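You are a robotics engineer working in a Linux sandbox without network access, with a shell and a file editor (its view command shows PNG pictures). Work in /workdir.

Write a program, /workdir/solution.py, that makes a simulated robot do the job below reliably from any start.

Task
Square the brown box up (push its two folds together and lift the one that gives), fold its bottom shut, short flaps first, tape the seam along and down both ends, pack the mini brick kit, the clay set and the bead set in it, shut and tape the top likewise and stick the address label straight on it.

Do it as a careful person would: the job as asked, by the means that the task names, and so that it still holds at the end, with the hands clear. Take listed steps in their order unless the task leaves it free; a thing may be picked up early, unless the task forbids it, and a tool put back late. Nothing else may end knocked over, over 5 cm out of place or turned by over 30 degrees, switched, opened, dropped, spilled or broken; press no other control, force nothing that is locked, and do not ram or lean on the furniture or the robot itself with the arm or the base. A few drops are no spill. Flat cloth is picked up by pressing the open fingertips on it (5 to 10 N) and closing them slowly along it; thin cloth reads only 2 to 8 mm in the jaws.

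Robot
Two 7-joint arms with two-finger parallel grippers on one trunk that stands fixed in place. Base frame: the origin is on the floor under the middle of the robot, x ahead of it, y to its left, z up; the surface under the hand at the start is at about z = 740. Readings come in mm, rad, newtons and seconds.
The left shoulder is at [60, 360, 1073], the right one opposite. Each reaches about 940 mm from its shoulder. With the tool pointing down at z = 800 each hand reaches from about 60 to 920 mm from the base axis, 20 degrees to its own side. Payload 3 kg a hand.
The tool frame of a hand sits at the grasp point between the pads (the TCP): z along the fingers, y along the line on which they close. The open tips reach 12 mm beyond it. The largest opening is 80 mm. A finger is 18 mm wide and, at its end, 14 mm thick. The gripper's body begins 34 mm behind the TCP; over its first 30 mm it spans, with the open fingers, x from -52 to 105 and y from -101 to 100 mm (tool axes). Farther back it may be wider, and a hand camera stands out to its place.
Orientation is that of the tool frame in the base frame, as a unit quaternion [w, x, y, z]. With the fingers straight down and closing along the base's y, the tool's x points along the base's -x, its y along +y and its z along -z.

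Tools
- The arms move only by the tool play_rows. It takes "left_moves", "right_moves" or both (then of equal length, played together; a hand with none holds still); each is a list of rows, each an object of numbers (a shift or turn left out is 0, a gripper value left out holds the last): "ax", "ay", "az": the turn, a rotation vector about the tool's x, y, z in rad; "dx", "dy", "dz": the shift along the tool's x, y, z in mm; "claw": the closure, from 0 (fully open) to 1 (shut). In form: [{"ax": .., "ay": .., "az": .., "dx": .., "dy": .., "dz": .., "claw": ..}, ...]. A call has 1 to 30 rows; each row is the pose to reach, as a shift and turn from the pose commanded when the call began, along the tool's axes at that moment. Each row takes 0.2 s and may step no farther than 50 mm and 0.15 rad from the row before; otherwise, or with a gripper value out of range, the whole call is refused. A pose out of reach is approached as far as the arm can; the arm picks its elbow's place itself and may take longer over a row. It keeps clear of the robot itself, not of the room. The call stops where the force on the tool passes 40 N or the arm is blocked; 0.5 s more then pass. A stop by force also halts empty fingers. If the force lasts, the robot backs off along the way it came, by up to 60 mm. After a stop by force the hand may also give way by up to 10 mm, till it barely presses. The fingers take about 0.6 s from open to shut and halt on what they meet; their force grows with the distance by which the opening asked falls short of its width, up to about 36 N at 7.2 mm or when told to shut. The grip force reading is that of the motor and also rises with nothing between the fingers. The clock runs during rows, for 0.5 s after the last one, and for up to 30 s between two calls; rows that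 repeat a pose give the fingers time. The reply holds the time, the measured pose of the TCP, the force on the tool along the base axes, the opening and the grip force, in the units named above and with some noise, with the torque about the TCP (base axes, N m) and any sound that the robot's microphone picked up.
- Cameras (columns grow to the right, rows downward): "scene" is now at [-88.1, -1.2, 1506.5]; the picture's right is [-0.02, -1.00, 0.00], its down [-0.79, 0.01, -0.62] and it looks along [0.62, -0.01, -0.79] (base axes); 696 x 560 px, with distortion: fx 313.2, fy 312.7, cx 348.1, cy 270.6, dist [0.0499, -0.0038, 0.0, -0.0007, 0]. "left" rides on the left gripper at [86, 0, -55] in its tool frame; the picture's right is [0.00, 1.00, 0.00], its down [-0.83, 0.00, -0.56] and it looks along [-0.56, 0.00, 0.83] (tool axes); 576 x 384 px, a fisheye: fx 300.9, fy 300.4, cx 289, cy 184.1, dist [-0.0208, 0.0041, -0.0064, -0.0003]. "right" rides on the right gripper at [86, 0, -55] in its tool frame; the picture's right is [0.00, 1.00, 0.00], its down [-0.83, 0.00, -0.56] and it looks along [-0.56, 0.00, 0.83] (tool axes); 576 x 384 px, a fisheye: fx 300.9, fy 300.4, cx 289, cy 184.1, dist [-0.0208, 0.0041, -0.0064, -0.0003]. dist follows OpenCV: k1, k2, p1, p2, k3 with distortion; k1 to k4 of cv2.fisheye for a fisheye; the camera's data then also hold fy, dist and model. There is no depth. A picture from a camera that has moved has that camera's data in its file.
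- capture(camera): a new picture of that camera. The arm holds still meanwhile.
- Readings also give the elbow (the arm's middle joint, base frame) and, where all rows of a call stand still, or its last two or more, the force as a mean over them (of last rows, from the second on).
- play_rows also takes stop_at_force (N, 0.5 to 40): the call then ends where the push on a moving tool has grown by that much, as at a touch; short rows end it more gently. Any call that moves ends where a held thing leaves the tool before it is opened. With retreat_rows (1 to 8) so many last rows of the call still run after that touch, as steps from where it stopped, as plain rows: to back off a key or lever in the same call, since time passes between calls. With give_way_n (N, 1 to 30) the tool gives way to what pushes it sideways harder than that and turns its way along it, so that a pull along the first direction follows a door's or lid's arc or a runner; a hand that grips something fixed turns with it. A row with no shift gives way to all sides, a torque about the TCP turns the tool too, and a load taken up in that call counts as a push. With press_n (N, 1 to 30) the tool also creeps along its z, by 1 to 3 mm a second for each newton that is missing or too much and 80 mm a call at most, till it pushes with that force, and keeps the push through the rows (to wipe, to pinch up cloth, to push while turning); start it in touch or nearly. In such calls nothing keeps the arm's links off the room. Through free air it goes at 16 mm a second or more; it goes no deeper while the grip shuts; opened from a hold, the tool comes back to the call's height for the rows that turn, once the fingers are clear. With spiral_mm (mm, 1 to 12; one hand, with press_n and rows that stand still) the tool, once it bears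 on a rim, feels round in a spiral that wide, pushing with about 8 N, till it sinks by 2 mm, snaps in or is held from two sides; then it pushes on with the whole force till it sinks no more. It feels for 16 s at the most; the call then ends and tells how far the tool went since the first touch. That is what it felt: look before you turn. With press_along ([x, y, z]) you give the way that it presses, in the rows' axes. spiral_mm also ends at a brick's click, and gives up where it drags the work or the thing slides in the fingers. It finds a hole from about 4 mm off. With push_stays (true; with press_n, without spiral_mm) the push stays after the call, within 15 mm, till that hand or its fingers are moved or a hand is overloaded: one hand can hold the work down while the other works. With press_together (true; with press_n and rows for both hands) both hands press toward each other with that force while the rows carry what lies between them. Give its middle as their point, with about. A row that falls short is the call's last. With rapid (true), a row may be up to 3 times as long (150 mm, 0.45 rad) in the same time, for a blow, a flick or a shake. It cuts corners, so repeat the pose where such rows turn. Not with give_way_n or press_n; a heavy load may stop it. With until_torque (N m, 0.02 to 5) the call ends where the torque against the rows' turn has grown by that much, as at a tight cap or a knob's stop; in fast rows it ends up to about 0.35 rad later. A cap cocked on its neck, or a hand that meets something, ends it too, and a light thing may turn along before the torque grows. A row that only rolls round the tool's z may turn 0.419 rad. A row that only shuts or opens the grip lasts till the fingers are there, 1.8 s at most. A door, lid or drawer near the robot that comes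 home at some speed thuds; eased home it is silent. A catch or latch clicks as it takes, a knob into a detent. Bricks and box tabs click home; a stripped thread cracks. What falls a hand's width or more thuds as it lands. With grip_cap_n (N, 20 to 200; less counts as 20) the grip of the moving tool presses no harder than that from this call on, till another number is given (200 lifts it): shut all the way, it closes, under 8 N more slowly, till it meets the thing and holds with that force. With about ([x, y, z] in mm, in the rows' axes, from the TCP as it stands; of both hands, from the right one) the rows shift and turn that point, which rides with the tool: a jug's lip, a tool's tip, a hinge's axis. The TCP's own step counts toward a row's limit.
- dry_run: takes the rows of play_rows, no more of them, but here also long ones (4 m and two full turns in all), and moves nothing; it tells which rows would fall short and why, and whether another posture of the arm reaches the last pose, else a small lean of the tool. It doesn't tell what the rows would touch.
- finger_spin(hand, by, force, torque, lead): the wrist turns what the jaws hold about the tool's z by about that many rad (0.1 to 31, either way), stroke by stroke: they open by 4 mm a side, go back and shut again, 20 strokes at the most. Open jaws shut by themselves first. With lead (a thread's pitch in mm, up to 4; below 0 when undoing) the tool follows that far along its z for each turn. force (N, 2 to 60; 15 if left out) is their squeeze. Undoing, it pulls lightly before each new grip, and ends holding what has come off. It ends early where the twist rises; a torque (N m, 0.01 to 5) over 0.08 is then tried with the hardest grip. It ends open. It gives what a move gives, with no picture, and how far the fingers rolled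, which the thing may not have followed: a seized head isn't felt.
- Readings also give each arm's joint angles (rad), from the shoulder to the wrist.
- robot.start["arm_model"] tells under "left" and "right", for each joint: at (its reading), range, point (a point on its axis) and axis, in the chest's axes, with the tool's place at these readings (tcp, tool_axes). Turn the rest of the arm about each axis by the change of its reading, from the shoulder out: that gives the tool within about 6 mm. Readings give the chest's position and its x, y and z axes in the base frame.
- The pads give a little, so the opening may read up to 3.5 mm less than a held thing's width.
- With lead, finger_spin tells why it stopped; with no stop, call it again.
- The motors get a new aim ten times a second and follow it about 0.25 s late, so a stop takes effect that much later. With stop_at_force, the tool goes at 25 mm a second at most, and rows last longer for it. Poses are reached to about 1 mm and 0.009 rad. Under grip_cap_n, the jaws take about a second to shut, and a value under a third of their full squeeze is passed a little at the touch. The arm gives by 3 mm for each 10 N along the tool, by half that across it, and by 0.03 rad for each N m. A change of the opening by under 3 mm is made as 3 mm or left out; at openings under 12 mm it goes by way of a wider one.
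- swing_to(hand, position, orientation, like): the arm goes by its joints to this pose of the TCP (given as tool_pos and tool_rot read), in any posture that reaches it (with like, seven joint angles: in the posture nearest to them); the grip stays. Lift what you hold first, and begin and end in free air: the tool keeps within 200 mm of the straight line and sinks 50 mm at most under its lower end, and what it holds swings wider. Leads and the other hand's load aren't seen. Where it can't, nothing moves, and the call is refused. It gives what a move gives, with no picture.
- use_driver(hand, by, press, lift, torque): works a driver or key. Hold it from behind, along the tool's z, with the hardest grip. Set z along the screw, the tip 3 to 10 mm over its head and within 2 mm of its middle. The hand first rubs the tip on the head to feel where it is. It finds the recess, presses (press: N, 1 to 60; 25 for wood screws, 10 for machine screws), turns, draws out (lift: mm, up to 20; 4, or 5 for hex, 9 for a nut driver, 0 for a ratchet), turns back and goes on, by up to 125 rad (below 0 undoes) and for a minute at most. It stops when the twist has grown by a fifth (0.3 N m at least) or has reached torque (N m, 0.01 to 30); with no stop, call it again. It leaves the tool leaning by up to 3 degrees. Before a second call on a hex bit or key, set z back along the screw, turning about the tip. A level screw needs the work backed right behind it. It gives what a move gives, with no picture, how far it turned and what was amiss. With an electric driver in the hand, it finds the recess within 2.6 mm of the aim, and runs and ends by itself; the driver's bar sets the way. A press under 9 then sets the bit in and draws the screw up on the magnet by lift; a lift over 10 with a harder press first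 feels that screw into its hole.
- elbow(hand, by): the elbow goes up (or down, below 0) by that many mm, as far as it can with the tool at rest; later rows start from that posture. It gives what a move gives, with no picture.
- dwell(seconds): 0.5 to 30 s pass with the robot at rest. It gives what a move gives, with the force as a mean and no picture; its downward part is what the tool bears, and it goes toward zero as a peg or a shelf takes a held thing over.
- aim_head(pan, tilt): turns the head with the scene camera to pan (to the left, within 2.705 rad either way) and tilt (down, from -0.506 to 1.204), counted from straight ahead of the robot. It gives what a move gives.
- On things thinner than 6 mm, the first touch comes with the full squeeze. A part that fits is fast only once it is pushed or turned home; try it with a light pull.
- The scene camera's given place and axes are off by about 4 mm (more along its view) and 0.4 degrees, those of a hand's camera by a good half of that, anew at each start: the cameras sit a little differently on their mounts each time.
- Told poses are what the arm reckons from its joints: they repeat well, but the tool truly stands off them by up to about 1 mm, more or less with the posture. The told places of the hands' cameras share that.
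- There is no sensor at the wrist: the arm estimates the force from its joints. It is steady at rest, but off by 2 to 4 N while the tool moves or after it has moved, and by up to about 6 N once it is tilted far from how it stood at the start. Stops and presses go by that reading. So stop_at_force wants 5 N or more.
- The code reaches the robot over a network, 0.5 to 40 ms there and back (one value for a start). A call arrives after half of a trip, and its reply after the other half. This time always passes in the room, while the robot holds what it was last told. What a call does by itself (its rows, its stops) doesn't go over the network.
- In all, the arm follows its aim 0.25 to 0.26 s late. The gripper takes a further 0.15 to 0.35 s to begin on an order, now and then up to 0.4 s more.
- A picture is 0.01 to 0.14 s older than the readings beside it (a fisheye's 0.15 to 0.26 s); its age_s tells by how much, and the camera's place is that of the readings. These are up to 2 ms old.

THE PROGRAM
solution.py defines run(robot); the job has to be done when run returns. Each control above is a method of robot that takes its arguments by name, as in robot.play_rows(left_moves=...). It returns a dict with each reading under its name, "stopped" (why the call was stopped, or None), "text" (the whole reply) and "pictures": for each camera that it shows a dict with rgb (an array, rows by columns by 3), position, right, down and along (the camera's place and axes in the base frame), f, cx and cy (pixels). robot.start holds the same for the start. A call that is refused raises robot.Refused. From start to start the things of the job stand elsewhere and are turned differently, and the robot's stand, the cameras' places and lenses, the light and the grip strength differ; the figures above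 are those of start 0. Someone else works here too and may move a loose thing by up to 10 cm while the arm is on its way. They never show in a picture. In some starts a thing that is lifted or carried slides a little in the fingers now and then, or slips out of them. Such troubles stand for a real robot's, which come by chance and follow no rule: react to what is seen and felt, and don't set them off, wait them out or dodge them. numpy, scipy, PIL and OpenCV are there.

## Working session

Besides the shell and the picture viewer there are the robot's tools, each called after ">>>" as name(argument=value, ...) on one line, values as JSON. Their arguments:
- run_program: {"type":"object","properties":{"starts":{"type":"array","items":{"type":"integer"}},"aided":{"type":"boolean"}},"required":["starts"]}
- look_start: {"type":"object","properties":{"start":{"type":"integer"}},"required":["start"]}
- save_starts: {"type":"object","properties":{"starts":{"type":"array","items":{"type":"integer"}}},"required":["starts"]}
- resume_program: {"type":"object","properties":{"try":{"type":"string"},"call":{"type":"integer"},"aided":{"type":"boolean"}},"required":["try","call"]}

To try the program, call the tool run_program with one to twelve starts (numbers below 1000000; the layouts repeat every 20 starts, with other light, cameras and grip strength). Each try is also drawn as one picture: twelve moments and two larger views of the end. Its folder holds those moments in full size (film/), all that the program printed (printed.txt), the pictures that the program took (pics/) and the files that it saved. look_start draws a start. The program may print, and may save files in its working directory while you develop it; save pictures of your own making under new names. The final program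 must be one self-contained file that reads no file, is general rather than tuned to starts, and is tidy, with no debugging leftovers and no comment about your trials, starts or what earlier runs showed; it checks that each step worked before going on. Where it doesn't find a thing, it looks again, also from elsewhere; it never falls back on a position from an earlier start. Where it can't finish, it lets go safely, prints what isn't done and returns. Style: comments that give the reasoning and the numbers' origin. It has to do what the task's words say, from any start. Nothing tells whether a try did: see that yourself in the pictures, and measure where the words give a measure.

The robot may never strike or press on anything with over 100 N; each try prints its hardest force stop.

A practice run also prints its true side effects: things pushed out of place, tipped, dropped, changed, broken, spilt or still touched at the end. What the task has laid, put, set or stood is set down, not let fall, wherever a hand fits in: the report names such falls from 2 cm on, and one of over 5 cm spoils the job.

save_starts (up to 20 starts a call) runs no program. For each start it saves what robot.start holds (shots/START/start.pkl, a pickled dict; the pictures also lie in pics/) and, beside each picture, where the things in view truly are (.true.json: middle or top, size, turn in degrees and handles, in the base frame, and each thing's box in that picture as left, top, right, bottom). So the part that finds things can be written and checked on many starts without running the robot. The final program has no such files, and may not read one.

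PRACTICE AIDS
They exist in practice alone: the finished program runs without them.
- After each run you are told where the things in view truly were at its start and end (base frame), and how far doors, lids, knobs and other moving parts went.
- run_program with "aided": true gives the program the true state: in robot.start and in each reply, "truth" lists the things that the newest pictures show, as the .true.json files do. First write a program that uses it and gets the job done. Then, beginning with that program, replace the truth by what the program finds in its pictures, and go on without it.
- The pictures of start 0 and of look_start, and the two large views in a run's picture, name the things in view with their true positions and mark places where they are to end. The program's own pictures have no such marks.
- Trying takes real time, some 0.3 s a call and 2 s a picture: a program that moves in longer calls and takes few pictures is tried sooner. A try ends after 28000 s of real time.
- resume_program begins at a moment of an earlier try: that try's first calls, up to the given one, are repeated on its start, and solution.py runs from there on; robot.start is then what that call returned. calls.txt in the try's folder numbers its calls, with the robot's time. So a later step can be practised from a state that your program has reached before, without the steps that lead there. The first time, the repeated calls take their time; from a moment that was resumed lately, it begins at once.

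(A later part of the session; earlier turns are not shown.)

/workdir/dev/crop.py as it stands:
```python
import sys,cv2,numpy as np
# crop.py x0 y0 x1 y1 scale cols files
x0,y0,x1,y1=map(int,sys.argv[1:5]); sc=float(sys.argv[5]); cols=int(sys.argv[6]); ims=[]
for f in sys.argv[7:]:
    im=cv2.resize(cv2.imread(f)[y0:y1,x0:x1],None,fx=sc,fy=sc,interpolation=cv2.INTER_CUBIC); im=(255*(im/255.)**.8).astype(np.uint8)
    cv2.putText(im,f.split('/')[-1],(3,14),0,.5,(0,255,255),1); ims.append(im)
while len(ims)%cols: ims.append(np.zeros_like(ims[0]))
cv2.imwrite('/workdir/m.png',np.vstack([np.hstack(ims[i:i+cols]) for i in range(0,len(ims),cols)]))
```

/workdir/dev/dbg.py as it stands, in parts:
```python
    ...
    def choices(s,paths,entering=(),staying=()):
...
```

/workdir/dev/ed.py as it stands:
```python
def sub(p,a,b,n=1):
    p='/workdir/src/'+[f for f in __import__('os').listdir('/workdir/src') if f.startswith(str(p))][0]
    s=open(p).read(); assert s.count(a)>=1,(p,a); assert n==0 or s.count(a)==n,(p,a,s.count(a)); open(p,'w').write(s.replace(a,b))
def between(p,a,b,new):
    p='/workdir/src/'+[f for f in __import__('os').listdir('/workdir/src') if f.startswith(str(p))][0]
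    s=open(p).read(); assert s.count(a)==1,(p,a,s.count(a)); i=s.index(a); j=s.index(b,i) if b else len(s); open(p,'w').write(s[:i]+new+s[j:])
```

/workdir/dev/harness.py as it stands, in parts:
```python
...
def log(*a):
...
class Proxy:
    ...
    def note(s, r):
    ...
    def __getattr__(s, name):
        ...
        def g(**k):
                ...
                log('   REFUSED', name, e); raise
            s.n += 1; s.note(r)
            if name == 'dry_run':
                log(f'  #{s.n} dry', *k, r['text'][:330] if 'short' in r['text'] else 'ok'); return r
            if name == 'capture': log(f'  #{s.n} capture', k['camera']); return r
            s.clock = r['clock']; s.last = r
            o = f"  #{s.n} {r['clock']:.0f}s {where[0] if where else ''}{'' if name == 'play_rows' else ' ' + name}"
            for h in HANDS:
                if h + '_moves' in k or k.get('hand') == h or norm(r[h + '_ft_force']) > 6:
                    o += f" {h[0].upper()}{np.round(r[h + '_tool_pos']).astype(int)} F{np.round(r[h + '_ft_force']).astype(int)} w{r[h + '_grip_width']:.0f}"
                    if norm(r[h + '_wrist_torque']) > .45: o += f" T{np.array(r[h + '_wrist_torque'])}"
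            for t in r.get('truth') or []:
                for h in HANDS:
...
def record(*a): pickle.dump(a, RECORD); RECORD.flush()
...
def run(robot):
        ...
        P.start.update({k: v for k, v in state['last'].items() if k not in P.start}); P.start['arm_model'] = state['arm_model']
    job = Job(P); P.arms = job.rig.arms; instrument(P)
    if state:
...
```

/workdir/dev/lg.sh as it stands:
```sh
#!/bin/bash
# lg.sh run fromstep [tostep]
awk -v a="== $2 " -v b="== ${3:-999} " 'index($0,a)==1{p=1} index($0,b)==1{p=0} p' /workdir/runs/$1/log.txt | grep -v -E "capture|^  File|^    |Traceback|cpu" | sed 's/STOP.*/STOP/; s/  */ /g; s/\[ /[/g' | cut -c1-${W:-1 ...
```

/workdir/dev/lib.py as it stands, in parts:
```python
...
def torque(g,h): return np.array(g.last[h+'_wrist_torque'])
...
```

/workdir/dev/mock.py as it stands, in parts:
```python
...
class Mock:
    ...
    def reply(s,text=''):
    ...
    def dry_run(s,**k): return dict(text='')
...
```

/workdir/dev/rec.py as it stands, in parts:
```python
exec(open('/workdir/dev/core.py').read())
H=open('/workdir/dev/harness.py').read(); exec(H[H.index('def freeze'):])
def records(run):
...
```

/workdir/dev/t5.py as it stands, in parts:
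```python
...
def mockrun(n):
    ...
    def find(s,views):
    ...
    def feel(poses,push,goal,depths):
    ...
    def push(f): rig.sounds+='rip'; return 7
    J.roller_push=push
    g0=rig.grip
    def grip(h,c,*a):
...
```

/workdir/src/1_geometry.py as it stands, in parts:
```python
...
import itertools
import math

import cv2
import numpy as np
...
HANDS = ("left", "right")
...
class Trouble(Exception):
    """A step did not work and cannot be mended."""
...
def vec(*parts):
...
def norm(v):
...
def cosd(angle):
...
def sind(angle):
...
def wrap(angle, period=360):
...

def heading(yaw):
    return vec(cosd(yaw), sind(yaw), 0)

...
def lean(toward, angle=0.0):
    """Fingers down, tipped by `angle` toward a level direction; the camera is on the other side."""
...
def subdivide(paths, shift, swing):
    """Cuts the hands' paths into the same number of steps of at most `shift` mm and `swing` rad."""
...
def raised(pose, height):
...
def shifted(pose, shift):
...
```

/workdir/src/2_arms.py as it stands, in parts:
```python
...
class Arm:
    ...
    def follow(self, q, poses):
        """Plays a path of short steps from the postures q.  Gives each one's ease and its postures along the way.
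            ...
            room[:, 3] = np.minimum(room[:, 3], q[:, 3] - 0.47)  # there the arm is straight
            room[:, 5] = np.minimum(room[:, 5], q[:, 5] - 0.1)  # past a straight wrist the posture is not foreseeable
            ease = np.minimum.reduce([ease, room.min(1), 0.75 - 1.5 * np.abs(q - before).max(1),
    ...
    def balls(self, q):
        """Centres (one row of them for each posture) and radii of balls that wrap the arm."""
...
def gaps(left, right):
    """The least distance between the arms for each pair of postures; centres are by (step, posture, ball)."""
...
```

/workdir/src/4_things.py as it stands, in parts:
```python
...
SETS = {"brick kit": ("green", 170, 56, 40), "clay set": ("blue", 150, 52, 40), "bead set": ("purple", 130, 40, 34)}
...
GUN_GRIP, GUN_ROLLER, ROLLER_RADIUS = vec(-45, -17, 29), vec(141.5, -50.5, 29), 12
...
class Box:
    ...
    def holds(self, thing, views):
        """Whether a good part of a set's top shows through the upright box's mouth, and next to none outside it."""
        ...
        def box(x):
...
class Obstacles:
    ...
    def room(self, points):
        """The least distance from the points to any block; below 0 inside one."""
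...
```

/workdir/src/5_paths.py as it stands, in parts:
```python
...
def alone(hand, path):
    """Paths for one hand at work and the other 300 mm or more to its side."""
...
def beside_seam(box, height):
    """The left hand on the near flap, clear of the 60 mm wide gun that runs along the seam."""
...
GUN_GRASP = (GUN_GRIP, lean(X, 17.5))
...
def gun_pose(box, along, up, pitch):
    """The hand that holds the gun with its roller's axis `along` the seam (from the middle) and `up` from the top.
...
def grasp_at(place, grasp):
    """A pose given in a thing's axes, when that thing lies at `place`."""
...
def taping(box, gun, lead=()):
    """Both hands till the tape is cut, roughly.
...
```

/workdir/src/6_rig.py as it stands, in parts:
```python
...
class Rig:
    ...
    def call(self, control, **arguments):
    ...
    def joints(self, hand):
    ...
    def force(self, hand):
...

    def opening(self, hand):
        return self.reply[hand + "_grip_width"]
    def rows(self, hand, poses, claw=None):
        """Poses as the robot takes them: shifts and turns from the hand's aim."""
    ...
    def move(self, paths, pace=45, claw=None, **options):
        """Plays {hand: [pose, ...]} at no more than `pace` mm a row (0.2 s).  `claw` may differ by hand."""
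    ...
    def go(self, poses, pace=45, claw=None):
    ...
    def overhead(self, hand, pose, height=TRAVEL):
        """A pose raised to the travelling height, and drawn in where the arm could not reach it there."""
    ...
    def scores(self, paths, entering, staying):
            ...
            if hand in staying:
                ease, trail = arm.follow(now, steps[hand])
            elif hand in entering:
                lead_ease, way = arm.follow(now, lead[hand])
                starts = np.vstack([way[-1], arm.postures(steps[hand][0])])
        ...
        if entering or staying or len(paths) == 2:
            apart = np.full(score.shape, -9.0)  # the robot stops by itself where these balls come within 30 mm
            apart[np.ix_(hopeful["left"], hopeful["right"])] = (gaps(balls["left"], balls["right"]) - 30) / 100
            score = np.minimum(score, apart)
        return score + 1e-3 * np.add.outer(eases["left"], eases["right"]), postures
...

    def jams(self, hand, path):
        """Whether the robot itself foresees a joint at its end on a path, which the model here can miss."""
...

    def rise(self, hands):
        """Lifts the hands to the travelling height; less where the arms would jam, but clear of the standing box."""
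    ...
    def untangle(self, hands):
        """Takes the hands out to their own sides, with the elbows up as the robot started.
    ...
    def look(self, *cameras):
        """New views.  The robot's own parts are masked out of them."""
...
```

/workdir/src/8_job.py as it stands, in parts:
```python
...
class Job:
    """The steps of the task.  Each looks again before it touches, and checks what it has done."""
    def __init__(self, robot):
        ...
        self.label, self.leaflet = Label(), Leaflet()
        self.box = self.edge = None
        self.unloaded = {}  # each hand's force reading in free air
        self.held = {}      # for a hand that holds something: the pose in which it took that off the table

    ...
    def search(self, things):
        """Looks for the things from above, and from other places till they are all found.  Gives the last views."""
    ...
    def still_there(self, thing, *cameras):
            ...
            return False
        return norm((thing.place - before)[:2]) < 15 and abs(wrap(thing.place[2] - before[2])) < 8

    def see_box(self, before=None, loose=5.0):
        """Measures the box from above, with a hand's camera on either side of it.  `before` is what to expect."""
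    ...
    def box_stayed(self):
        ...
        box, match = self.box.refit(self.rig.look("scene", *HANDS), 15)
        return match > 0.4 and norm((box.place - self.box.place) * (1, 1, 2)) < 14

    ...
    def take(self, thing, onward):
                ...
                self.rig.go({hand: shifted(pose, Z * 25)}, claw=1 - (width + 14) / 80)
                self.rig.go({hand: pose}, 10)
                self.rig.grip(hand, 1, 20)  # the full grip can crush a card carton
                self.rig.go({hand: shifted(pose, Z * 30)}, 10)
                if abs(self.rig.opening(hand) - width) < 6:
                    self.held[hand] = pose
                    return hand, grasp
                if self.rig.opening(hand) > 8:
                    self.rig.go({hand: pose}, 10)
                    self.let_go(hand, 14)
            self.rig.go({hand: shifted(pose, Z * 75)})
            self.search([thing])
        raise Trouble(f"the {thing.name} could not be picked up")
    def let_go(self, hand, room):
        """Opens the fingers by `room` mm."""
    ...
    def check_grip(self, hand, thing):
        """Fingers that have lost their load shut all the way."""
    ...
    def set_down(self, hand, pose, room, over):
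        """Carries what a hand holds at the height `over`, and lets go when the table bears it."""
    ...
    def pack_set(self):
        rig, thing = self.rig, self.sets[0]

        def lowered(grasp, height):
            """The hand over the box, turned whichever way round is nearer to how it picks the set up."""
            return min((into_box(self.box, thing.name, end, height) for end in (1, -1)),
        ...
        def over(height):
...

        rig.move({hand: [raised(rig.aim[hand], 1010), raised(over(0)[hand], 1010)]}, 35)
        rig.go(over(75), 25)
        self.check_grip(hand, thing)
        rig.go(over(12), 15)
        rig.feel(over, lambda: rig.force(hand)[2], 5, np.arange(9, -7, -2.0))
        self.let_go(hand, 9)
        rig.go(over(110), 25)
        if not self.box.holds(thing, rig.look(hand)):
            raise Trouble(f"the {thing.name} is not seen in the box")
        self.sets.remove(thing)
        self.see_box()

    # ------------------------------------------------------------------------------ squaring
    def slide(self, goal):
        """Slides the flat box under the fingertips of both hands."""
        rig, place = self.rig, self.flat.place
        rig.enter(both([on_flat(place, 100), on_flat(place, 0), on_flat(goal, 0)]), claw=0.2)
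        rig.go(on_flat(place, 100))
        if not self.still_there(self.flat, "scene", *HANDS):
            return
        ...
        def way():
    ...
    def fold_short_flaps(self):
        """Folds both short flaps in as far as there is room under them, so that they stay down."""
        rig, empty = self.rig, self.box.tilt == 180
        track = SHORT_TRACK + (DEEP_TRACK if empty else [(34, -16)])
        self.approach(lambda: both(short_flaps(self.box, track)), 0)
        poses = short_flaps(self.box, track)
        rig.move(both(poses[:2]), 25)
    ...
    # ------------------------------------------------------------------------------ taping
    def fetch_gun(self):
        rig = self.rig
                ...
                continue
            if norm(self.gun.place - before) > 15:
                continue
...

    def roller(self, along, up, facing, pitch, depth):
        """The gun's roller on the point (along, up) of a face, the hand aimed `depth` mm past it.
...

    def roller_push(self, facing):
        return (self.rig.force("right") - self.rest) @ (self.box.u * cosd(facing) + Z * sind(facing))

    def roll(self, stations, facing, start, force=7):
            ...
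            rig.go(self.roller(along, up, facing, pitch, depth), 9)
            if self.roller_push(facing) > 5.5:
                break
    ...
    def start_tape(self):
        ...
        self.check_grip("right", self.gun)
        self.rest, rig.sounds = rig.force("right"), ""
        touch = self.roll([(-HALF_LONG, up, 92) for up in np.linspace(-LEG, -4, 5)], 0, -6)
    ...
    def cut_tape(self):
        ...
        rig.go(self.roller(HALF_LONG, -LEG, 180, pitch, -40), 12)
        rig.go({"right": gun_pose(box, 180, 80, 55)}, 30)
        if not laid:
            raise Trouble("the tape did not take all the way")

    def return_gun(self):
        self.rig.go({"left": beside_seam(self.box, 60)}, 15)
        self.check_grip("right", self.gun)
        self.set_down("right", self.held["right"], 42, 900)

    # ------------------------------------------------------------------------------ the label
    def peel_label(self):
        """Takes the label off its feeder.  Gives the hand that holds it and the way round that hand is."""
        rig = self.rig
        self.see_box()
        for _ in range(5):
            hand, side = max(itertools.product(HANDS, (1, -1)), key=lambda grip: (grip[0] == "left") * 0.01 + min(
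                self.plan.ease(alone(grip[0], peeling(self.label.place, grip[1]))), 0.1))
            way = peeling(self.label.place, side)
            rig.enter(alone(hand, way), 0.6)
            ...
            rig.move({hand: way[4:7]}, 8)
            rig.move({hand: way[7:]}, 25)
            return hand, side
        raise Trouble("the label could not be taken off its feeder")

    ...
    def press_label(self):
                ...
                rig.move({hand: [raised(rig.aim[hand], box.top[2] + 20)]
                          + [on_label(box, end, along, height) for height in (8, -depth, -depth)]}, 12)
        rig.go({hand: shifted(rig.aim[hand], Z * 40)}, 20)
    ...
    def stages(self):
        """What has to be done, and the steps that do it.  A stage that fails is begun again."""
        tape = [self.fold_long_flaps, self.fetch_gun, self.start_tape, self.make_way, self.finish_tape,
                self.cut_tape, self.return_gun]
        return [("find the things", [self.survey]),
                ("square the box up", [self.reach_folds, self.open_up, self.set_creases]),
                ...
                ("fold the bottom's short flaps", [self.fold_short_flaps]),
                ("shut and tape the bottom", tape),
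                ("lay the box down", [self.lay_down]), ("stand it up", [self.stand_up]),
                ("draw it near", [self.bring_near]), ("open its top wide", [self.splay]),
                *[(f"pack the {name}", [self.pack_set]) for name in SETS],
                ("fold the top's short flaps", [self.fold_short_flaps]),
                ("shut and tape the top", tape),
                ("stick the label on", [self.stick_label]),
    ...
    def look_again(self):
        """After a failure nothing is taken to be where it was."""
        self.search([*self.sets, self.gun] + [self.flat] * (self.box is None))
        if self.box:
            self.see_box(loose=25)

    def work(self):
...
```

```bash
cd /workdir; PYTHONPATH=dev python - <<'E'
from ed import *
sub(2,"q[:, 5] - 0.1)  # past a straight wrist the posture is not foreseeable","abs(q[:, 5]) - 0.1)  # past a straight wrist, postures are unforeseeable")
sub(6,'''                ease, trail = arm.follow(now, steps[hand])
''','''                ease, trail = arm.follow(now, steps[hand])
                ease = vec(0.5) if entering else ease  # it has no choice, so it is only in the other's way
''')
between(6,'    def jams(self','    def rise(self','''    def jams(self, paths):
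        """The hands whose arms the robot itself foresees getting stuck on these paths, which the model here can miss."""
        for shift, swing in ((45, 0.15), (70, 0.22), (100, 0.3), (180, 0.6), (400, 1.2)):
            steps = subdivide({hand: [self.aim[hand], *path] for hand, path in paths.items()}, shift, swing)
            if max(map(len, steps.values())) <= 31:
                break
        text = self.robot.dry_run(**{hand + "_moves": self.rows(hand, poses[1:31]) for hand, poses in steps.items()})["text"]
        if len(paths) == 2 and "meet the other arm" in text:
            return HANDS
        return [hand for hand in paths if re.search(hand + r" hand would fall short[^\\n]*at its end", text)]

    def enter(self, paths, claw=None, hands=HANDS, staying=()):
        """Brings the hands over the starts of their paths, in postures from which these can be played."""
        ahead = paths[0] if isinstance(paths, list) else paths
        above = {hand: self.overhead(hand, ahead[hand][0]) for hand in hands if hand in ahead}
        self.rise(above)
        refused, jamming = [], []

        def untried(postures):
            """No swing that was refused, and not the same postures as when the arms would have jammed."""
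            def alike(hand, q):
                return np.abs((self.joints(hand) if postures[hand] is None else postures[hand]) - q).max() < 0.3

            return not (any(postures[hand] is not None and alike(hand, q) for hand, q in refused)
                        or any(all(alike(hand, q) for hand, q in stuck.items()) for stuck in jamming))

        for attempt in range(9):
            ease, postures = next((option for option in self.choices(paths, above, staying) if untried(option[1])), (-1, {}))
            try:
                if attempt == 0 and ease < 0 or attempt == 4:
                    self.untangle(above)
                    refused = []
                elif ease > -0.15:
                    swings = [hand for hand in above if postures[hand] is not None]
                    if len(swings) < len(above):
                        self.go({hand: pose for hand, pose in above.items() if hand not in swings}, claw=claw)
                    for hand in swings:
                        refused.append((hand, postures[hand]))
                        self.swing(hand, above[hand], postures[hand])
                        refused.pop()
                    if swings and claw is not None:
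                        self.go(above, claw=claw)
                    stuck = {hand: self.joints(hand) for hand in self.jams({hand: ahead[hand] for hand in (*above, *staying)})
                             if hand in above}
                    if not stuck or len(jamming) > 2:
                        return
                    jamming.append(stuck)
            except (Stopped, self.robot.Refused):
                continue
        if not jamming:
            raise Trouble("the arms find no posture for the next step")

''')
sub(1,'import math\n','import math\nimport re\n')
sub(6,'''    def opening(self, hand):''','''    def torque(self, hand):
        return np.array(self.reply[hand + "_wrist_torque"])

    def opening(self, hand):''')

# roller push
sub(8,'''    def roller_push(self, facing):
        return (self.rig.force("right") - self.rest) @ (self.box.u * cosd(facing) + Z * sind(facing))
''','''    def gun_load(self):
        """Force and torque on the gun hand, each in units of its reading's scatter (1.3 N, 0.12 N m), and its opening."""
        return np.r_[self.rig.force("right") / 1.3, self.rig.torque("right") / 0.12, self.rig.opening("right")]

    def roller_push(self, facing):
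        """The push on the roller that best explains the change in force and torque.

        A weak grip is prised open by 4 N across the gun and then pushes no harder, so opening counts as push too.
        """
        normal, change = self.box.u * cosd(facing) + Z * sind(facing), self.gun_load() - self.rest
        lever = self.rig.aim["right"][1] @ GUN_GRASP[1].T @ (GUN_ROLLER - GUN_GRIP) / 1000
        per_newton = np.r_[normal / 1.3, np.cross(lever, normal) / 0.12]
        return change[:6] @ per_newton / (per_newton @ per_newton) + 2.5 * max(change[6] - 0.1, 0)
''')
sub(8,'''self.rest, rig.sounds = rig.force("right"), ""''','''self.rest, rig.sounds = self.gun_load(), ""''',2)
sub(8,'if self.roller_push(facing) > 5.5:','if self.roller_push(facing) > 5:')

# gun fetching and return
between(8,'    def fetch_gun(self):','    def roller(self','''    def take_gun(self, paths, staying=()):
        """Grips the gun by its handle, in a posture from which the right arm can follow paths()."""
        rig = self.rig
        for _ in range(5):
            rig.enter(paths(), 0.2, [hand for hand in HANDS if hand not in staying], staying)
            rig.go({"right": grasp_at(self.gun.place, (GUN_GRIP + Z * 110, lean(X)))})
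            before = self.gun.place
            if not self.gun.find(rig.look("right")):
                rig.rise(["right"])
                self.gun.find(rig.look("right", "scene"))
                continue
            if norm(self.gun.place - before) > 15:
                continue
            pose = grasp_at(self.gun.place, GUN_GRASP)
            with contextlib.suppress(Stopped):
                rig.go({"right": shifted(pose, Z * 40)})
                rig.go({"right": pose}, 10)
                if self.astride(self.gun, "right"):
                    rig.grip("right", 1)
                    if abs(rig.opening("right") - 22) < 4:
                        self.gun_home = self.gun.place if self.gun_home is None else self.gun_home
                        self.held["right"] = grasp_at(self.gun_home, GUN_GRASP)
                        return
                    rig.grip("right", 0.2)
        raise Trouble("the tape gun could not be picked up")

    def fetch_gun(self):
        self.take_gun(lambda: taping(self.box, self.gun.place), ["left"])

''')
between(8,'    def return_gun(self):','    # ------------------------------------------------------------------------------ the label','''    def return_gun(self):
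        """Puts the gun back where it was taken from, also when it has fallen on the way."""
        if self.gun_home is None:
            return
        home = grasp_at(self.gun_home, GUN_GRASP)
        if "right" not in self.held and norm(wrap(self.gun.place - self.gun_home, 3600) * (1, 1, 2)) > 25:
            self.take_gun(lambda: alone("right", [grasp_at(self.gun.place, GUN_GRASP), raised(home, 900), home]))
        if "right" in self.held:
            self.check_grip("right", self.gun)
            self.set_down("right", home, 42, 900)
            self.gun.place = self.gun_home
        self.gun_home = None

''')
sub(8,'norm(wrap(self.gun.place - self.gun_home, 3600) * (1, 1, 2)) > 25','apart(self.gun.place, self.gun_home) > 25')
sub(1,'''def heading(yaw):''','''def apart(place, other):
    """How far two places differ, a degree counting as 2 mm."""
    return math.hypot(*(place - other)[:2], 2 * wrap(place[2] - other[2]))


def heading(yaw):''')
sub(6,'''            apart = np.full(score.shape, -9.0)  # the robot stops by itself where these balls come within 30 mm
            apart[np.ix_(hopeful["left"], hopeful["right"])] = (gaps(balls["left"], balls["right"]) - 30) / 100
            score = np.minimum(score, apart)''','''            room = np.full(score.shape, -9.0)  # the robot stops by itself where these balls come within 30 mm
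            room[np.ix_(hopeful["left"], hopeful["right"])] = (gaps(balls["left"], balls["right"]) - 30) / 100
            score = np.minimum(score, room)''')
sub(8,'''        return norm((thing.place - before)[:2]) < 15 and abs(wrap(thing.place[2] - before[2])) < 8
''','''        return apart(thing.place, before) < 18

    def astride(self, thing, hand):
        """Whether the open fingers have come down on either side of a thing, and it was not moved at the last moment."""
        before = thing.place
        thing.find(self.rig.look(hand))
        moved, thing.place = apart(thing.place, before), before
        return moved < 18 and self.rig.force(hand)[2] < 9
''')
sub(8,'if norm(self.gun.place - before) > 15:','if apart(self.gun.place, before) > 18:')
sub(8,'norm((box.place - self.box.place) * (1, 1, 2)) < 14','apart(box.place, self.box.place) < 14')
sub(8,'''        rig.go({"right": gun_pose(box, 180, 80, 55)}, 30)
''','''        rig.go({"right": gun_pose(box, 180, 80, 55)}, 30)
        rig.go({"left": beside_seam(box, 60)}, 15)
''')
sub(8,'''        self.box = self.edge = None
''','''        self.box = self.edge = None
        self.gun_home = None  # where the gun belongs, while it is away from there
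''')
sub(8,'''        tape = [self.fold_long_flaps, self.fetch_gun, self.start_tape, self.make_way, self.finish_tape,
                self.cut_tape, self.return_gun]
''','''        tape = [self.fold_long_flaps, self.fetch_gun, self.start_tape, self.make_way, self.finish_tape, self.cut_tape]
''')
sub(8,'''("shut and tape the bottom", tape),''','''("shut and tape the bottom", tape), ("put the tape gun back", [self.return_gun]),''')
sub(8,'''("shut and tape the top", tape),''','''("shut and tape the top", tape), ("put the tape gun back", [self.return_gun]),''')
sub(8,'''        self.search([*self.sets, self.gun] + [self.flat] * (self.box is None))
        if self.box:
            self.see_box(loose=25)
''','''        self.search([self.gun] + [self.flat] * (self.box is None))
        self.return_gun()
        if self.box:
            self.see_box(loose=25)
        self.search(self.sets)
''')
# take
between(8,'''                self.rig.go({hand: pose}, 10)
                self.rig.grip(hand, 1, 20)''','''            self.rig.go({hand: shifted(pose, Z * 75)})
            self.search''','''                self.rig.go({hand: pose}, 10)
                if self.astride(thing, hand):
                    self.rig.grip(hand, 1, 20)  # the full grip can crush a card carton
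                    self.rig.go({hand: shifted(pose, Z * 30)}, 10)
                    if abs(self.rig.opening(hand) - width) < 6:
                        self.held[hand] = pose
                        return hand, grasp
                    if self.rig.opening(hand) > 8:
                        self.rig.go({hand: pose}, 10)
                        self.let_go(hand, 14)
''')
between(8,'''        rig.move({hand: [raised(rig.aim[hand], 1010), raised(over(0)[hand], 1010)]}, 35)''','''    # ------------------------------------------------------------------------------ squaring''','''        try:
            rig.move({hand: [raised(rig.aim[hand], 1010), raised(over(0)[hand], 1010)]}, 35)
            rig.go(over(75), 25)
            self.check_grip(hand, thing)
            rig.go(over(12), 15)
            rig.feel(over, lambda: rig.force(hand)[2], 5, np.arange(9, -7, -2.0))
            self.let_go(hand, 9)
        except Trouble:  # a set that slips out over the box may well have fallen into its place
            rig.call("dwell", seconds=1)
            if rig.opening(hand) > 8:
                raise
            self.held.pop(hand, None)
            rig.move({hand: [raised(rig.aim[hand], 1010), raised(over(0)[hand], 1010)]})
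        rig.go(over(110), 25)
        if not self.box.holds(thing, rig.look(hand)):
            raise Trouble(f"the {thing.name} is not seen in the box")
        self.sets.remove(thing)

''')
sub(8,'''*[(f"pack the {name}", [self.pack_set]) for name in SETS],''','''*[(f"pack the {name}", [self.pack_set]) for name in SETS],''')
sub(8,'''        rig, thing = self.rig, self.sets[0]

''','''        rig, thing = self.rig, self.sets[0]
        self.see_box()

''')
sub(8,'''        rig, empty = self.rig, self.box.tilt == 180
''','''        rig, empty = self.rig, self.box.tilt == 180
        if not empty:
            self.see_box()
''')
sub(8,'''for height in (8, -depth, -depth)]}, 12)''','''for height in (8, 4, 2, 0, -depth / 2, -depth, -depth)]}, 12)''')
sub(8,'''            rig.move({hand: way[7:]}, 25)
''','''            rig.move({hand: way[7:]}, 25)
            rig.look(hand)
''')
s=open('dev/harness.py').read()
s=s.replace("""            s.n += 1; s.note(r)
""","""            s.n += 1
            for t in r.get('truth') or []:
                old = s.T.get(t['name'])
                if old and t['name'] in ('red tape gun', 'mini brick kit', 'clay set', 'bead set', 'label feeder', 'brown box'):
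                    d = norm(np.subtract(t['centre'], old['centre'])); rr = r if 'left_tool_pos' in r else s.last
                    near = min(norm(np.subtract(rr[h + '_tool_pos'], old['centre'])) for h in HANDS)
                    if d > 15 and max(rr[h + '_finger_force'] for h in HANDS) < 4 and (t['name'] != 'brown box' or max(norm(rr[h + '_ft_force']) for h in HANDS) < 6 and where[:1] not in (['carry'], ['open_up'], ['set_creases'])):
                        log(f"   MOVED {t['name']} {old['centre']} -> {t['centre']} yaw {old['yaw']}->{t['yaw']} tilt {t.get('tilt')} hand at {near:.0f}")
            s.note(r)
            if name == 'play_rows' and 'left_joint angles' in s.last: record('rows', k, {h: (s.last[h + '_joint angles'], r[h + '_joint angles'], s.rig.aim[h]) for h in HANDS}, r['stopped'] or 'out of reach' in r['text'])
""")
s=s.replace("job = Job(P); P.arms","job = Job(P); P.rig = job.rig; P.arms")
s=s.replace("""w{r[h + '_grip_width']:.0f}\"""","""w{r[h + '_grip_width']:.1f}\"""")
open('dev/harness.py','w').write(s)
E
sed -i 's/J.roller_push=push/J.roller_push=push; J.astride=lambda *a:True/' dev/t5.py; cd dev; (V=1 OMP_NUM_THREADS=1 python dbg.py "[18,2]" > /tmp/a.txt 2>&1 &  V=1 OMP_NUM_THREADS=1 python dbg.py "[3,7,9]" > /tmp/b.txt 2>&1; wait); cat /tmp/a.txt /tmp/b.txt | sed 's/  */ /g; s/\[ /[/g' | cut -c1-330
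```

```text
18 slide[-30. 15. 16.] [450 -210 68] gap6=20 ['approach:287', 'fold_long_flaps:391'] row 0 balls [20, 7] L[299. -209. 1130.] [0.2 0.9 1.7 1.8 -1.6 1.9 1.5] R[564. -316. 1130.] [-0.3 0.2 0.4 1.7 0.2 1.8 -2.7]
 [500 -300 110] [440 -210 61] brR clL beL | sim 612s swings 24 cpu 40
 2 clL slide[-15. 30. 0.] [440 -180 68] [480 -140 90] [430 -150 68] brR clL beR | sim 637s swings 29 cpu 17
 3 slide[-15. 0. 0.] [440 -180 68] [480 -160 90] [430 -150 68] brR clL beL | sim 601s swings 20 cpu 14
 7 [440 -180 68] [480 -200 90] lim14=0.00 ['rise:207', 'enter:161', 'see_box:69', 'carry:315', 'stand_up:324'] left row 4 [434. -17. 1130.] [2.9 0.6 -2.2 2.5 1.5 0.7 -2. ]
 [430 -150 68] brR clL beL gap28=16 ['see_box:69', 'peel_label:568', 'stick_label:588'] row 3 balls [20, 7] L[378. -118. 1000.] [-0.6 -1.2 1.7 2.3 1.4 0.5 -0.2] R[439. -614. 1000.] [-2. -0.9 1.2 2.5 1.3 1.2 -1.7]
 | sim 601s swings 27 cpu 14
 9 slide[0. -15. 8.] [440 -180 68] [480 -180 90] [430 -150 68] brR clL(room 3) beL | sim 608s swings 23 cpu 15
```

```bash
cd /workdir; python dev/build.py retry=1
```

```text
01:33:59
```

>>> run_program(starts=[27,38,29,35], aided=true)

```text
start 27: the program ran to its end; ended at 221 s after 207 calls; force stops 0; side effects: none; picture: runs/047_start27/film.png
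truly, at the start (base frame, mm): brown box middle [470.0, -155.0, 742.0], turned -90.0 degrees; mini brick kit middle [314.0, 197.0, 760.0], turned 87.0 degrees; brown box inside top [425.0, -155.0, 828.0], turned -90.0 degrees; clay set middle [426.0, 196.0, 760.0], turned -67.0 degrees; bead set middle [692.0, -53.0, 757.0], turned 8.0 degrees; address label middle [570.0, 120.0, 815.0], turned -90.0 degrees; label feeder middle [596.0, 120.0, 777.0], turned -90.0 degrees; brown box back top flap middle [564.0, -325.0, 752.0], turned to 0.0 degrees (shut 90.0, open 0.0); brown box front top flap middle [564.0, -155.0, 742.0], turned to 0.0 degrees (shut 90.0, open 0.0); brown box left top flap middle [560.0, -120.0, 749.0], turned to 0.0 degrees (shut 90.0, open 0.0); brown box back wall middle [470.0, -325.0, 752.0], turned to 178.0 degrees (shut 90.0, open 0.0); brown box left wall middle [470.0, -120.0, 749.0], turned to 2.0 degrees (shut 90.0, open 0.0); brown box back bottom flap middle [376.0, -325.0, 752.0], turned to 0.0 degrees (shut 90.0, open 0.0); brown box left bottom flap middle [380.0, -120.0, 749.0], turned to 0.0 degrees (shut 90.0, open 0.0); box leaflet middle [869.0, -260.0, 873.0], turned -90.0 degrees; brown box front bottom flap middle [376.0, -155.0, 742.0], turned to 0.0 degrees (shut 90.0, open 0.0)
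truly, at the end (base frame, mm): brown box middle [358.0, -154.0, 876.0], turned -107.0 degrees; mini brick kit middle [314.0, 197.0, 760.0], turned 87.0 degrees; brown box inside top [441.0, -180.0, 921.0], turned -107.0 degrees; clay set middle [426.0, 196.0, 760.0], turned -67.0 degrees; bead set middle [692.0, -53.0, 757.0], turned 8.0 degrees; address label middle [570.0, 120.0, 815.0], turned -90.0 degrees; brown box left bottom flap middle [462.0, -108.0, 921.0], turned to 93.0 degrees (shut 90.0, open 0.0); brown box front bottom flap middle [391.0, -165.0, 953.0], turned to 53.5 degrees (shut 90.0, open 0.0); brown box back bottom flap middle [489.0, -202.0, 953.0], turned to 53.5 degrees (shut 90.0, open 0.0); brown box left wall middle [477.0, -67.0, 876.0], turned to 87.7 degrees (shut 90.0, open 0.0); brown box right bottom flap middle [418.0, -259.0, 920.0], turned to 94.2 degrees (shut 90.0, open 0.0); brown box back wall middle [522.0, -213.0, 876.0], turned to 92.3 degrees (shut 90.0, open 0.0); brown box left top flap middle [477.0, -67.0, 787.0], turned to -0.0 degrees (shut 90.0, open 0.0); brown box right wall middle [404.0, -300.0, 876.0], turned to 87.7 degrees (shut 90.0, open 0.0); brown box front top flap middle [358.0, -154.0, 783.0], turned to 0.1 degrees (shut 90.0, open 0.0); brown box back top flap middle [520.0, -212.0, 783.0], turned to 2.0 degrees (shut 90.0, open 0.0)
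truly, parts that move: brown box back top flap turns from 90 (shut) to 0 (open) degrees: 0 at the start, 0 to 6 on the way, 2 at the end; brown box front top flap turns from 90 (shut) to 0 (open) degrees: 0 at the start, -0.4 to 0.6 on the way, 0.1 at the end; brown box left top flap turns from 90 (shut) to 0 (open) degrees: 0 at the start, 0 to 0 on the way, -0 at the end; brown box back wall turns from 90 (shut) to 0 (open) degrees: 178 at the start, 45.3 to 178 on the way, 92.3 at the end; brown box left wall turns from 90 (shut) to 0 (open) degrees: 2 at the start, 2 to 134.7 on the way, 87.7 at the end; brown box back bottom flap turns from 90 (shut) to 0 (open) degrees: 0 at the start, 0 to 90.4 on the way, 53.5 at the end; brown box left bottom flap turns from 90 (shut) to 0 (open) degrees: 0 at the start, 0 to 163.8 on the way, 93 at the end; brown box front bottom flap turns from 90 (shut) to 0 (open) degrees: 0 at the start, 0 to 90.4 on the way, 53.5 at the end
[8 start_tape call 144] Could not shut and tape the bottom: stopped in row 17 (right hand): the held thing left the tool; the commanded pose is now the measured one.
Could not shut and tape the bottom: the tape gun was not found.
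Could not shut and tape the bottom: the tape gun was not found.
Not done: shut and tape the bottom; put the tape gun back; lay the box down; stand it up; draw it near; open its top wide; pack the brick kit; pack the clay set; pack the bead set; fold the top's short flaps; shut and tape the top; put the tape gun back; stick the label on; press the label on.

start 38: the program ran to its end; ended at 360 s after 257 calls; force stops 0; side effects: none; picture: runs/047_start38/film.png
truly, at the start (base frame, mm): brown box middle [394.0, -231.0, 742.0], turned -86.0 degrees; mini brick kit middle [315.0, 156.0, 760.0], turned -86.0 degrees; brown box inside top [349.0, -234.0, 828.0], turned -86.0 degrees; clay set middle [414.0, 227.0, 760.0], turned 109.0 degrees; bead set middle [642.0, -90.0, 757.0], turned 178.0 degrees; address label middle [437.0, 12.0, 815.0], turned -104.0 degrees; label feeder middle [463.0, 6.0, 777.0], turned -104.0 degrees; brown box back top flap middle [499.0, -394.0, 752.0], turned to 0.0 degrees (shut 90.0, open 0.0); brown box back wall middle [405.0, -400.0, 752.0], turned to 178.0 degrees (shut 90.0, open 0.0); brown box front top flap middle [487.0, -224.0, 742.0], turned to 0.0 degrees (shut 90.0, open 0.0); red tape gun middle [463.0, -612.0, 769.0], turned 25.0 degrees; brown box left top flap middle [481.0, -190.0, 749.0], turned to 0.0 degrees (shut 90.0, open 0.0); brown box back bottom flap middle [312.0, -406.0, 752.0], turned to 0.0 degrees (shut 90.0, open 0.0); brown box left wall middle [391.0, -196.0, 749.0], turned to 2.0 degrees (shut 90.0, open 0.0); box leaflet middle [841.0, -155.0, 873.0], turned -95.0 degrees; brown box front bottom flap middle [300.0, -237.0, 742.0], turned to 0.0 degrees (shut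 90.0, open 0.0)
truly, at the end (base frame, mm): mini brick kit middle [315.0, 156.0, 760.0], turned -86.0 degrees; brown box inside top [261.0, -277.0, 828.0], turned -81.0 degrees; clay set middle [414.0, 227.0, 760.0], turned 109.0 degrees; bead set middle [642.0, -90.0, 757.0], turned 178.0 degrees; address label middle [437.0, 12.0, 815.0], turned -104.0 degrees; brown box left wall middle [297.0, -216.0, 799.0], turned to 39.2 degrees (shut 90.0, open 0.0); brown box left bottom flap middle [208.0, -230.0, 798.0], turned to 1.1 degrees (shut 90.0, open 0.0); brown box back wall middle [326.0, -401.0, 853.0], turned to 140.8 degrees (shut 90.0, open 0.0); brown box left top flap middle [386.0, -202.0, 799.0], turned to 0.2 degrees (shut 90.0, open 0.0); brown box back bottom flap middle [233.0, -415.0, 853.0], turned to 0.1 degrees (shut 90.0, open 0.0); brown box back top flap middle [418.0, -386.0, 853.0], turned to 0.2 degrees (shut 90.0, open 0.0); brown box front bottom flap middle [213.0, -285.0, 742.0], turned to 0.4 degrees (shut 90.0, open 0.0); brown box front top flap middle [398.0, -256.0, 742.0], turned to 0.8 degrees (shut 90.0, open 0.0); brown box right wall middle [334.0, -455.0, 796.0], turned to 39.2 degrees (shut 90.0, open 0.0); brown box right bottom flap middle [245.0, -469.0, 796.0], turned to 0.1 degrees (shut 90.0, open 0.0); brown box right top flap middle [423.0, -441.0, 796.0], turned to 1.1 degrees (shut 90.0, open 0.0)
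truly, parts that move: brown box back top flap turns from 90 (shut) to 0 (open) degrees: 0 at the start, 0 to 0.2 on the way, 0.2 at the end; brown box back wall turns from 90 (shut) to 0 (open) degrees: 178 at the start, 45.1 to 178 on the way, 140.8 at the end; brown box front top flap turns from 90 (shut) to 0 (open) degrees: 0 at the start, 0 to 0.8 on the way, 0.8 at the end; brown box left top flap turns from 90 (shut) to 0 (open) degrees: 0 at the start, 0 to 0.3 on the way, 0.2 at the end; brown box back bottom flap turns from 90 (shut) to 0 (open) degrees: 0 at the start, 0 to 0.1 on the way, 0.1 at the end; brown box left wall turns from 90 (shut) to 0 (open) degrees: 2 at the start, 2 to 134.9 on the way, 39.2 at the end; brown box front bottom flap turns from 90 (shut) to 0 (open) degrees: 0 at the start, 0 to 1.8 on the way, 0.4 at the end; brown box left bottom flap turns from 90 (shut) to 0 (open) degrees: 0 at the start, 0 to 1.2 on the way, 1.1 at the end
[4 turn_bottom_up call 116] Could not turn its bottom up: a pose was out of reach.
[4 turn_bottom_up call 183] Could not turn its bottom up: the hands did not meet the box's ends.
[4 turn_bottom_up call 251] Could not turn its bottom up: the hands did not meet the box's ends.
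Not done: turn its bottom up; fold the bottom's short flaps; shut and tape the bottom; put the tape gun back; lay the box down; stand it up; draw it near; open its top wide; pack the brick kit; pack the clay set; pack the bead set; fold the top's short flaps; shut and tape the top; put the tape gun back; stick the label on; press the label on.

start 29: the program ran to its end; ended at 808 s after 652 calls; force stops 0; side effects: none; picture: runs/047_start29/film.png
truly, at the start (base frame, mm): brown box middle [487.0, -73.0, 742.0], turned -112.0 degrees; mini brick kit middle [357.0, 214.0, 760.0], turned -91.0 degrees; brown box inside top [446.0, -57.0, 828.0], turned -112.0 degrees; clay set middle [486.0, 190.0, 760.0], turned -88.0 degrees; bead set middle [703.0, -89.0, 757.0], turned 91.0 degrees; address label middle [609.0, 186.0, 815.0], turned -86.0 degrees; brown box back top flap middle [512.0, -266.0, 752.0], turned to 0.0 degrees (shut 90.0, open 0.0); brown box front top flap middle [574.0, -108.0, 742.0], turned to 0.0 degrees (shut 90.0, open 0.0); brown box left top flap middle [584.0, -74.0, 749.0], turned to 0.0 degrees (shut 90.0, open 0.0); label feeder middle [635.0, 188.0, 777.0], turned -86.0 degrees; brown box back wall middle [424.0, -231.0, 752.0], turned to 178.0 degrees (shut 90.0, open 0.0); brown box left wall middle [500.0, -40.0, 749.0], turned to 2.0 degrees (shut 90.0, open 0.0); brown box back bottom flap middle [337.0, -197.0, 752.0], turned to 0.0 degrees (shut 90.0, open 0.0); brown box front bottom flap middle [400.0, -39.0, 742.0], turned to 0.0 degrees (shut 90.0, open 0.0); brown box left bottom flap middle [416.0, -7.0, 749.0], turned to 0.0 degrees (shut 90.0, open 0.0); box leaflet middle [880.0,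 -139.0, 873.0], turned -96.0 degrees
truly, at the end (base frame, mm): brown box middle [508.0, -175.0, 792.0], turned -112.0 degrees; address label middle [387.0, -134.0, 845.0], turned 158.0 degrees; brown box left top flap middle [458.0, -72.0, 839.0], turned to 89.9 degrees (shut 90.0, open 0.0); brown box right top flap middle [396.0, -216.0, 839.0], turned to 89.9 degrees (shut 90.0, open 0.0); brown box left wall middle [474.0, -31.0, 792.0], turned to 88.3 degrees (shut 90.0, open 0.0); brown box front top flap middle [468.0, -158.0, 843.0], turned to 90.2 degrees (shut 90.0, open 0.0); red tape gun middle [500.0, -478.0, 769.0], turned 1.0 degrees; brown box back top flap middle [386.0, -130.0, 843.0], turned to 90.2 degrees (shut 90.0, open 0.0); brown box right wall middle [381.0, -257.0, 792.0], turned to 88.3 degrees (shut 90.0, open 0.0); label feeder middle [635.0, 188.0, 777.0], turned -86.0 degrees; brown box back wall middle [346.0, -113.0, 792.0], turned to 91.7 degrees (shut 90.0, open 0.0)
truly, parts that move: brown box back top flap turns from 90 (shut) to 0 (open) degrees: 0 at the start, -82.8 to 90.3 on the way, 90.2 at the end; brown box front top flap turns from 90 (shut) to 0 (open) degrees: 0 at the start, -118.1 to 90.5 on the way, 90.2 at the end; brown box left top flap turns from 90 (shut) to 0 (open) degrees: 0 at the start, 0 to 120.6 on the way, 89.9 at the end; brown box back wall turns from 90 (shut) to 0 (open) degrees: 178 at the start, 45.2 to 178 on the way, 91.7 at the end; brown box left wall turns from 90 (shut) to 0 (open) degrees: 2 at the start, 2 to 134.8 on the way, 88.3 at the end; brown box back bottom flap turns from 90 (shut) to 0 (open) degrees: 0 at the start, 0 to 90.4 on the way, 90 at the end; brown box front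 bottom flap turns from 90 (shut) to 0 (open) degrees: 0 at the start, 0 to 90.4 on the way, 90 at the end; brown box left bottom flap turns from 90 (shut) to 0 (open) degrees: 0 at the start, 0 to 164.3 on the way, 89.7 at the end
The box is packed, taped and labelled.

start 35: the program ran to its end; ended at 824 s after 658 calls; force stops 1, the hardest at 40 N; side effects: none; picture: runs/047_start35/film.png
truly, at the start (base frame, mm): brown box middle [420.0, -55.0, 742.0], turned -90.0 degrees; mini brick kit middle [308.0, 217.0, 760.0], turned 74.0 degrees; brown box inside top [375.0, -55.0, 828.0], turned -90.0 degrees; clay set middle [408.0, 239.0, 760.0], turned 96.0 degrees; bead set middle [647.0, -61.0, 757.0], turned 80.0 degrees; address label middle [520.0, 220.0, 815.0], turned -90.0 degrees; label feeder middle [546.0, 220.0, 777.0], turned -90.0 degrees; box leaflet middle [819.0, -160.0, 873.0], turned -90.0 degrees; brown box back top flap middle [514.0, -225.0, 752.0], turned to 0.0 degrees (shut 90.0, open 0.0); brown box front top flap middle [514.0, -55.0, 742.0], turned to 0.0 degrees (shut 90.0, open 0.0); brown box left top flap middle [510.0, -20.0, 749.0], turned to 0.0 degrees (shut 90.0, open 0.0); brown box back wall middle [420.0, -225.0, 752.0], turned to 178.0 degrees (shut 90.0, open 0.0); brown box left wall middle [420.0, -20.0, 749.0], turned to 2.0 degrees (shut 90.0, open 0.0)
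truly, at the end (base frame, mm): brown box middle [507.0, -214.0, 792.0], turned -121.0 degrees; address label middle [388.0, -155.0, 845.0], turned 150.0 degrees; brown box left top flap middle [472.0, -104.0, 839.0], turned to 89.9 degrees (shut 90.0, open 0.0); brown box right top flap middle [390.0, -239.0, 839.0], turned to 89.9 degrees (shut 90.0, open 0.0); brown box left wall middle [493.0, -67.0, 792.0], turned to 88.6 degrees (shut 90.0, open 0.0); brown box front top flap middle [470.0, -192.0, 843.0], turned to 90.2 degrees (shut 90.0, open 0.0); brown box back top flap middle [392.0, -151.0, 843.0], turned to 90.2 degrees (shut 90.0, open 0.0); red tape gun middle [430.0, -492.0, 769.0], turned 11.0 degrees; brown box right wall middle [369.0, -276.0, 792.0], turned to 88.6 degrees (shut 90.0, open 0.0); label feeder middle [546.0, 220.0, 777.0], turned -90.0 degrees; brown box back wall middle [355.0, -129.0, 792.0], turned to 91.4 degrees (shut 90.0, open 0.0)
truly, parts that move: brown box back top flap turns from 90 (shut) to 0 (open) degrees: 0 at the start, -82.7 to 90.3 on the way, 90.2 at the end; brown box front top flap turns from 90 (shut) to 0 (open) degrees: 0 at the start, -82.9 to 90.5 on the way, 90.2 at the end; brown box left top flap turns from 90 (shut) to 0 (open) degrees: 0 at the start, 0 to 118.8 on the way, 89.9 at the end; brown box back wall turns from 90 (shut) to 0 (open) degrees: 178 at the start, 45 to 178 on the way, 91.4 at the end; brown box left wall turns from 90 (shut) to 0 (open) degrees: 2 at the start, 2 to 135 on the way, 88.6 at the end; brown box left bottom flap turns from 90 (shut) to 0 (open) degrees: 0 at the start, 0 to 163.2 on the way, 89.7 at the end; brown box front bottom flap turns from 90 (shut) to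 0 (open) degrees: 0 at the start, 0 to 90.4 on the way, 90 at the end; brown box back bottom flap turns from 90 (shut) to 0 (open) degrees: 0 at the start, 0 to 90.5 on the way, 90 at the end
The box is packed, taped and labelled.
```

```bash
cd /workdir; python dev/slides.py 047; grep -h MOVED runs/047*/log.txt | cut -c1-170; W=250 dev/lg.sh 047_start27 7 | sed 's/box\[.*//; s/L\[[^]]*\] F\[[^]]*\] w[0-9.]*//' | head -22; python dev/crop.py 0 0 696 560 0.9 2 $(ls runs/047_start27/film/*.png | tail -12 | sed -n '7,10p'); ls runs/047_start27/film; grep -h "STOP" runs/047_start35/log.txt | cut -c1-300
```

```text
047_start27 |gun[-42,17,12]g22 DROP#144start_tape
047_start29 |gun[-41,17,13]g33 |kit[-1,0,22]g18 |set[0,0,21]g19 |set[0,0,19]g18 |gun[-41,17,13]g32 |bel[2,25,50]g33
047_start35 |gun[-42,17,14]g41 |kit[0,0,21]g21 |set[-2,0,22]g17 #412pack_set[-3,-1,21]->[-3,0,25] |set[-2,0,17]g21 #441pack_set[-2,0,16]->[-1,0,27] |gun[-42,17,13]g41 |bel[0,25,47]g40
047_start38 
   MOVED clay set [458.0, -162.0, 783.0] -> [459.0, -163.0, 767.0] yaw -111.0->-111.0 tilt 0 hand at 22
   MOVED mini brick kit [400.0, -164.0, 783.0] -> [398.0, -163.0, 767.0] yaw 62.0->62.0 tilt 0 hand at 20
   MOVED brown box [377.0, -358.0, 742.0] -> [315.0, -422.0, 742.0] yaw -70.0->-74.0 tilt 0 hand at 413
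== 7 fetch_gun (call 135, 165s)
 #136 168s enter  T[0.2 0.4 -0.1] R[441 -616 1129] F[0 -2 -1] w64.4 
 #137 dry right_moves left_moves ok
 #138 170s take_gun  R[442 -615 878] F[0 -1 1] w64.4 
 find tape gun: [479.6 -592.6 10.7] (0.0s) err [0.6 3.4 0.7]
 #140 171s take_gun  R[439 -617 808] F[-1 -2 1] w64.4 
 #141 172s take_gun  R[439 -617 769] F[-2 -2 1] w64.4 
 find tape gun: NO (0.0s)
 #143 174s grip  R[439 -618 768] F[-2 -3 0] w22.1 gun@[-42 17 12] y10 t0 g22 
== 8 start_tape (call 143, 174s)
 #144 178s start_tape R[438 -617 1162] F[-1 -1 0] w0.0 gap152(15, 6) ql[-0.1 1.2 1.4 2. -2. 1. 1.3] qr[-0.9 -0.5 0.2 2.3 0.4 1.1 -1.1] STOP
<run_path>.Stopped: stopped in row 17 (right hand): the held thing left the tool; the commanded pose is now the measured one

 #145 179s clear_hands  
 #146 181s rise  
 #147 182s grip  
 #148 183s clear_hands R[438 -617 1191] F[-1 -2 0] w0.0 
 #149 184s grip R[438 -617 1191] F[-1 -2 0] w80.1 
 #150 188s enter  R[499 -441 1130] F[1 2 0] w80.1 
 #151 dry left_moves right_moves ok
 find tape gun: NO (0.1s)
 #155 190s enter  R[410 -371 1159] F[-1 2 0] w80.1 
00_0s.png
01_14s.png
02_38s.png
03_66s.png
04_83s.png
05_108s.png
06_127s.png
07_141s.png
08_174s.png
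09_193s.png
10_207s.png
11_221s.png
  #379 470s take L[407 237 794] F[-2  1  0] w64.1 gap305(11, 10) ql[-1.2 -0.9  1.9  2.7  1.5  0.8  1. ] qr[-1.6  1.   1.9  1.9 -0.8  2.   0.4] STOP stopped in row 3 (left hand): the force on the tool passed its limit at 40 N (the readings are from after the stop); the commanded pose is now the measu
```

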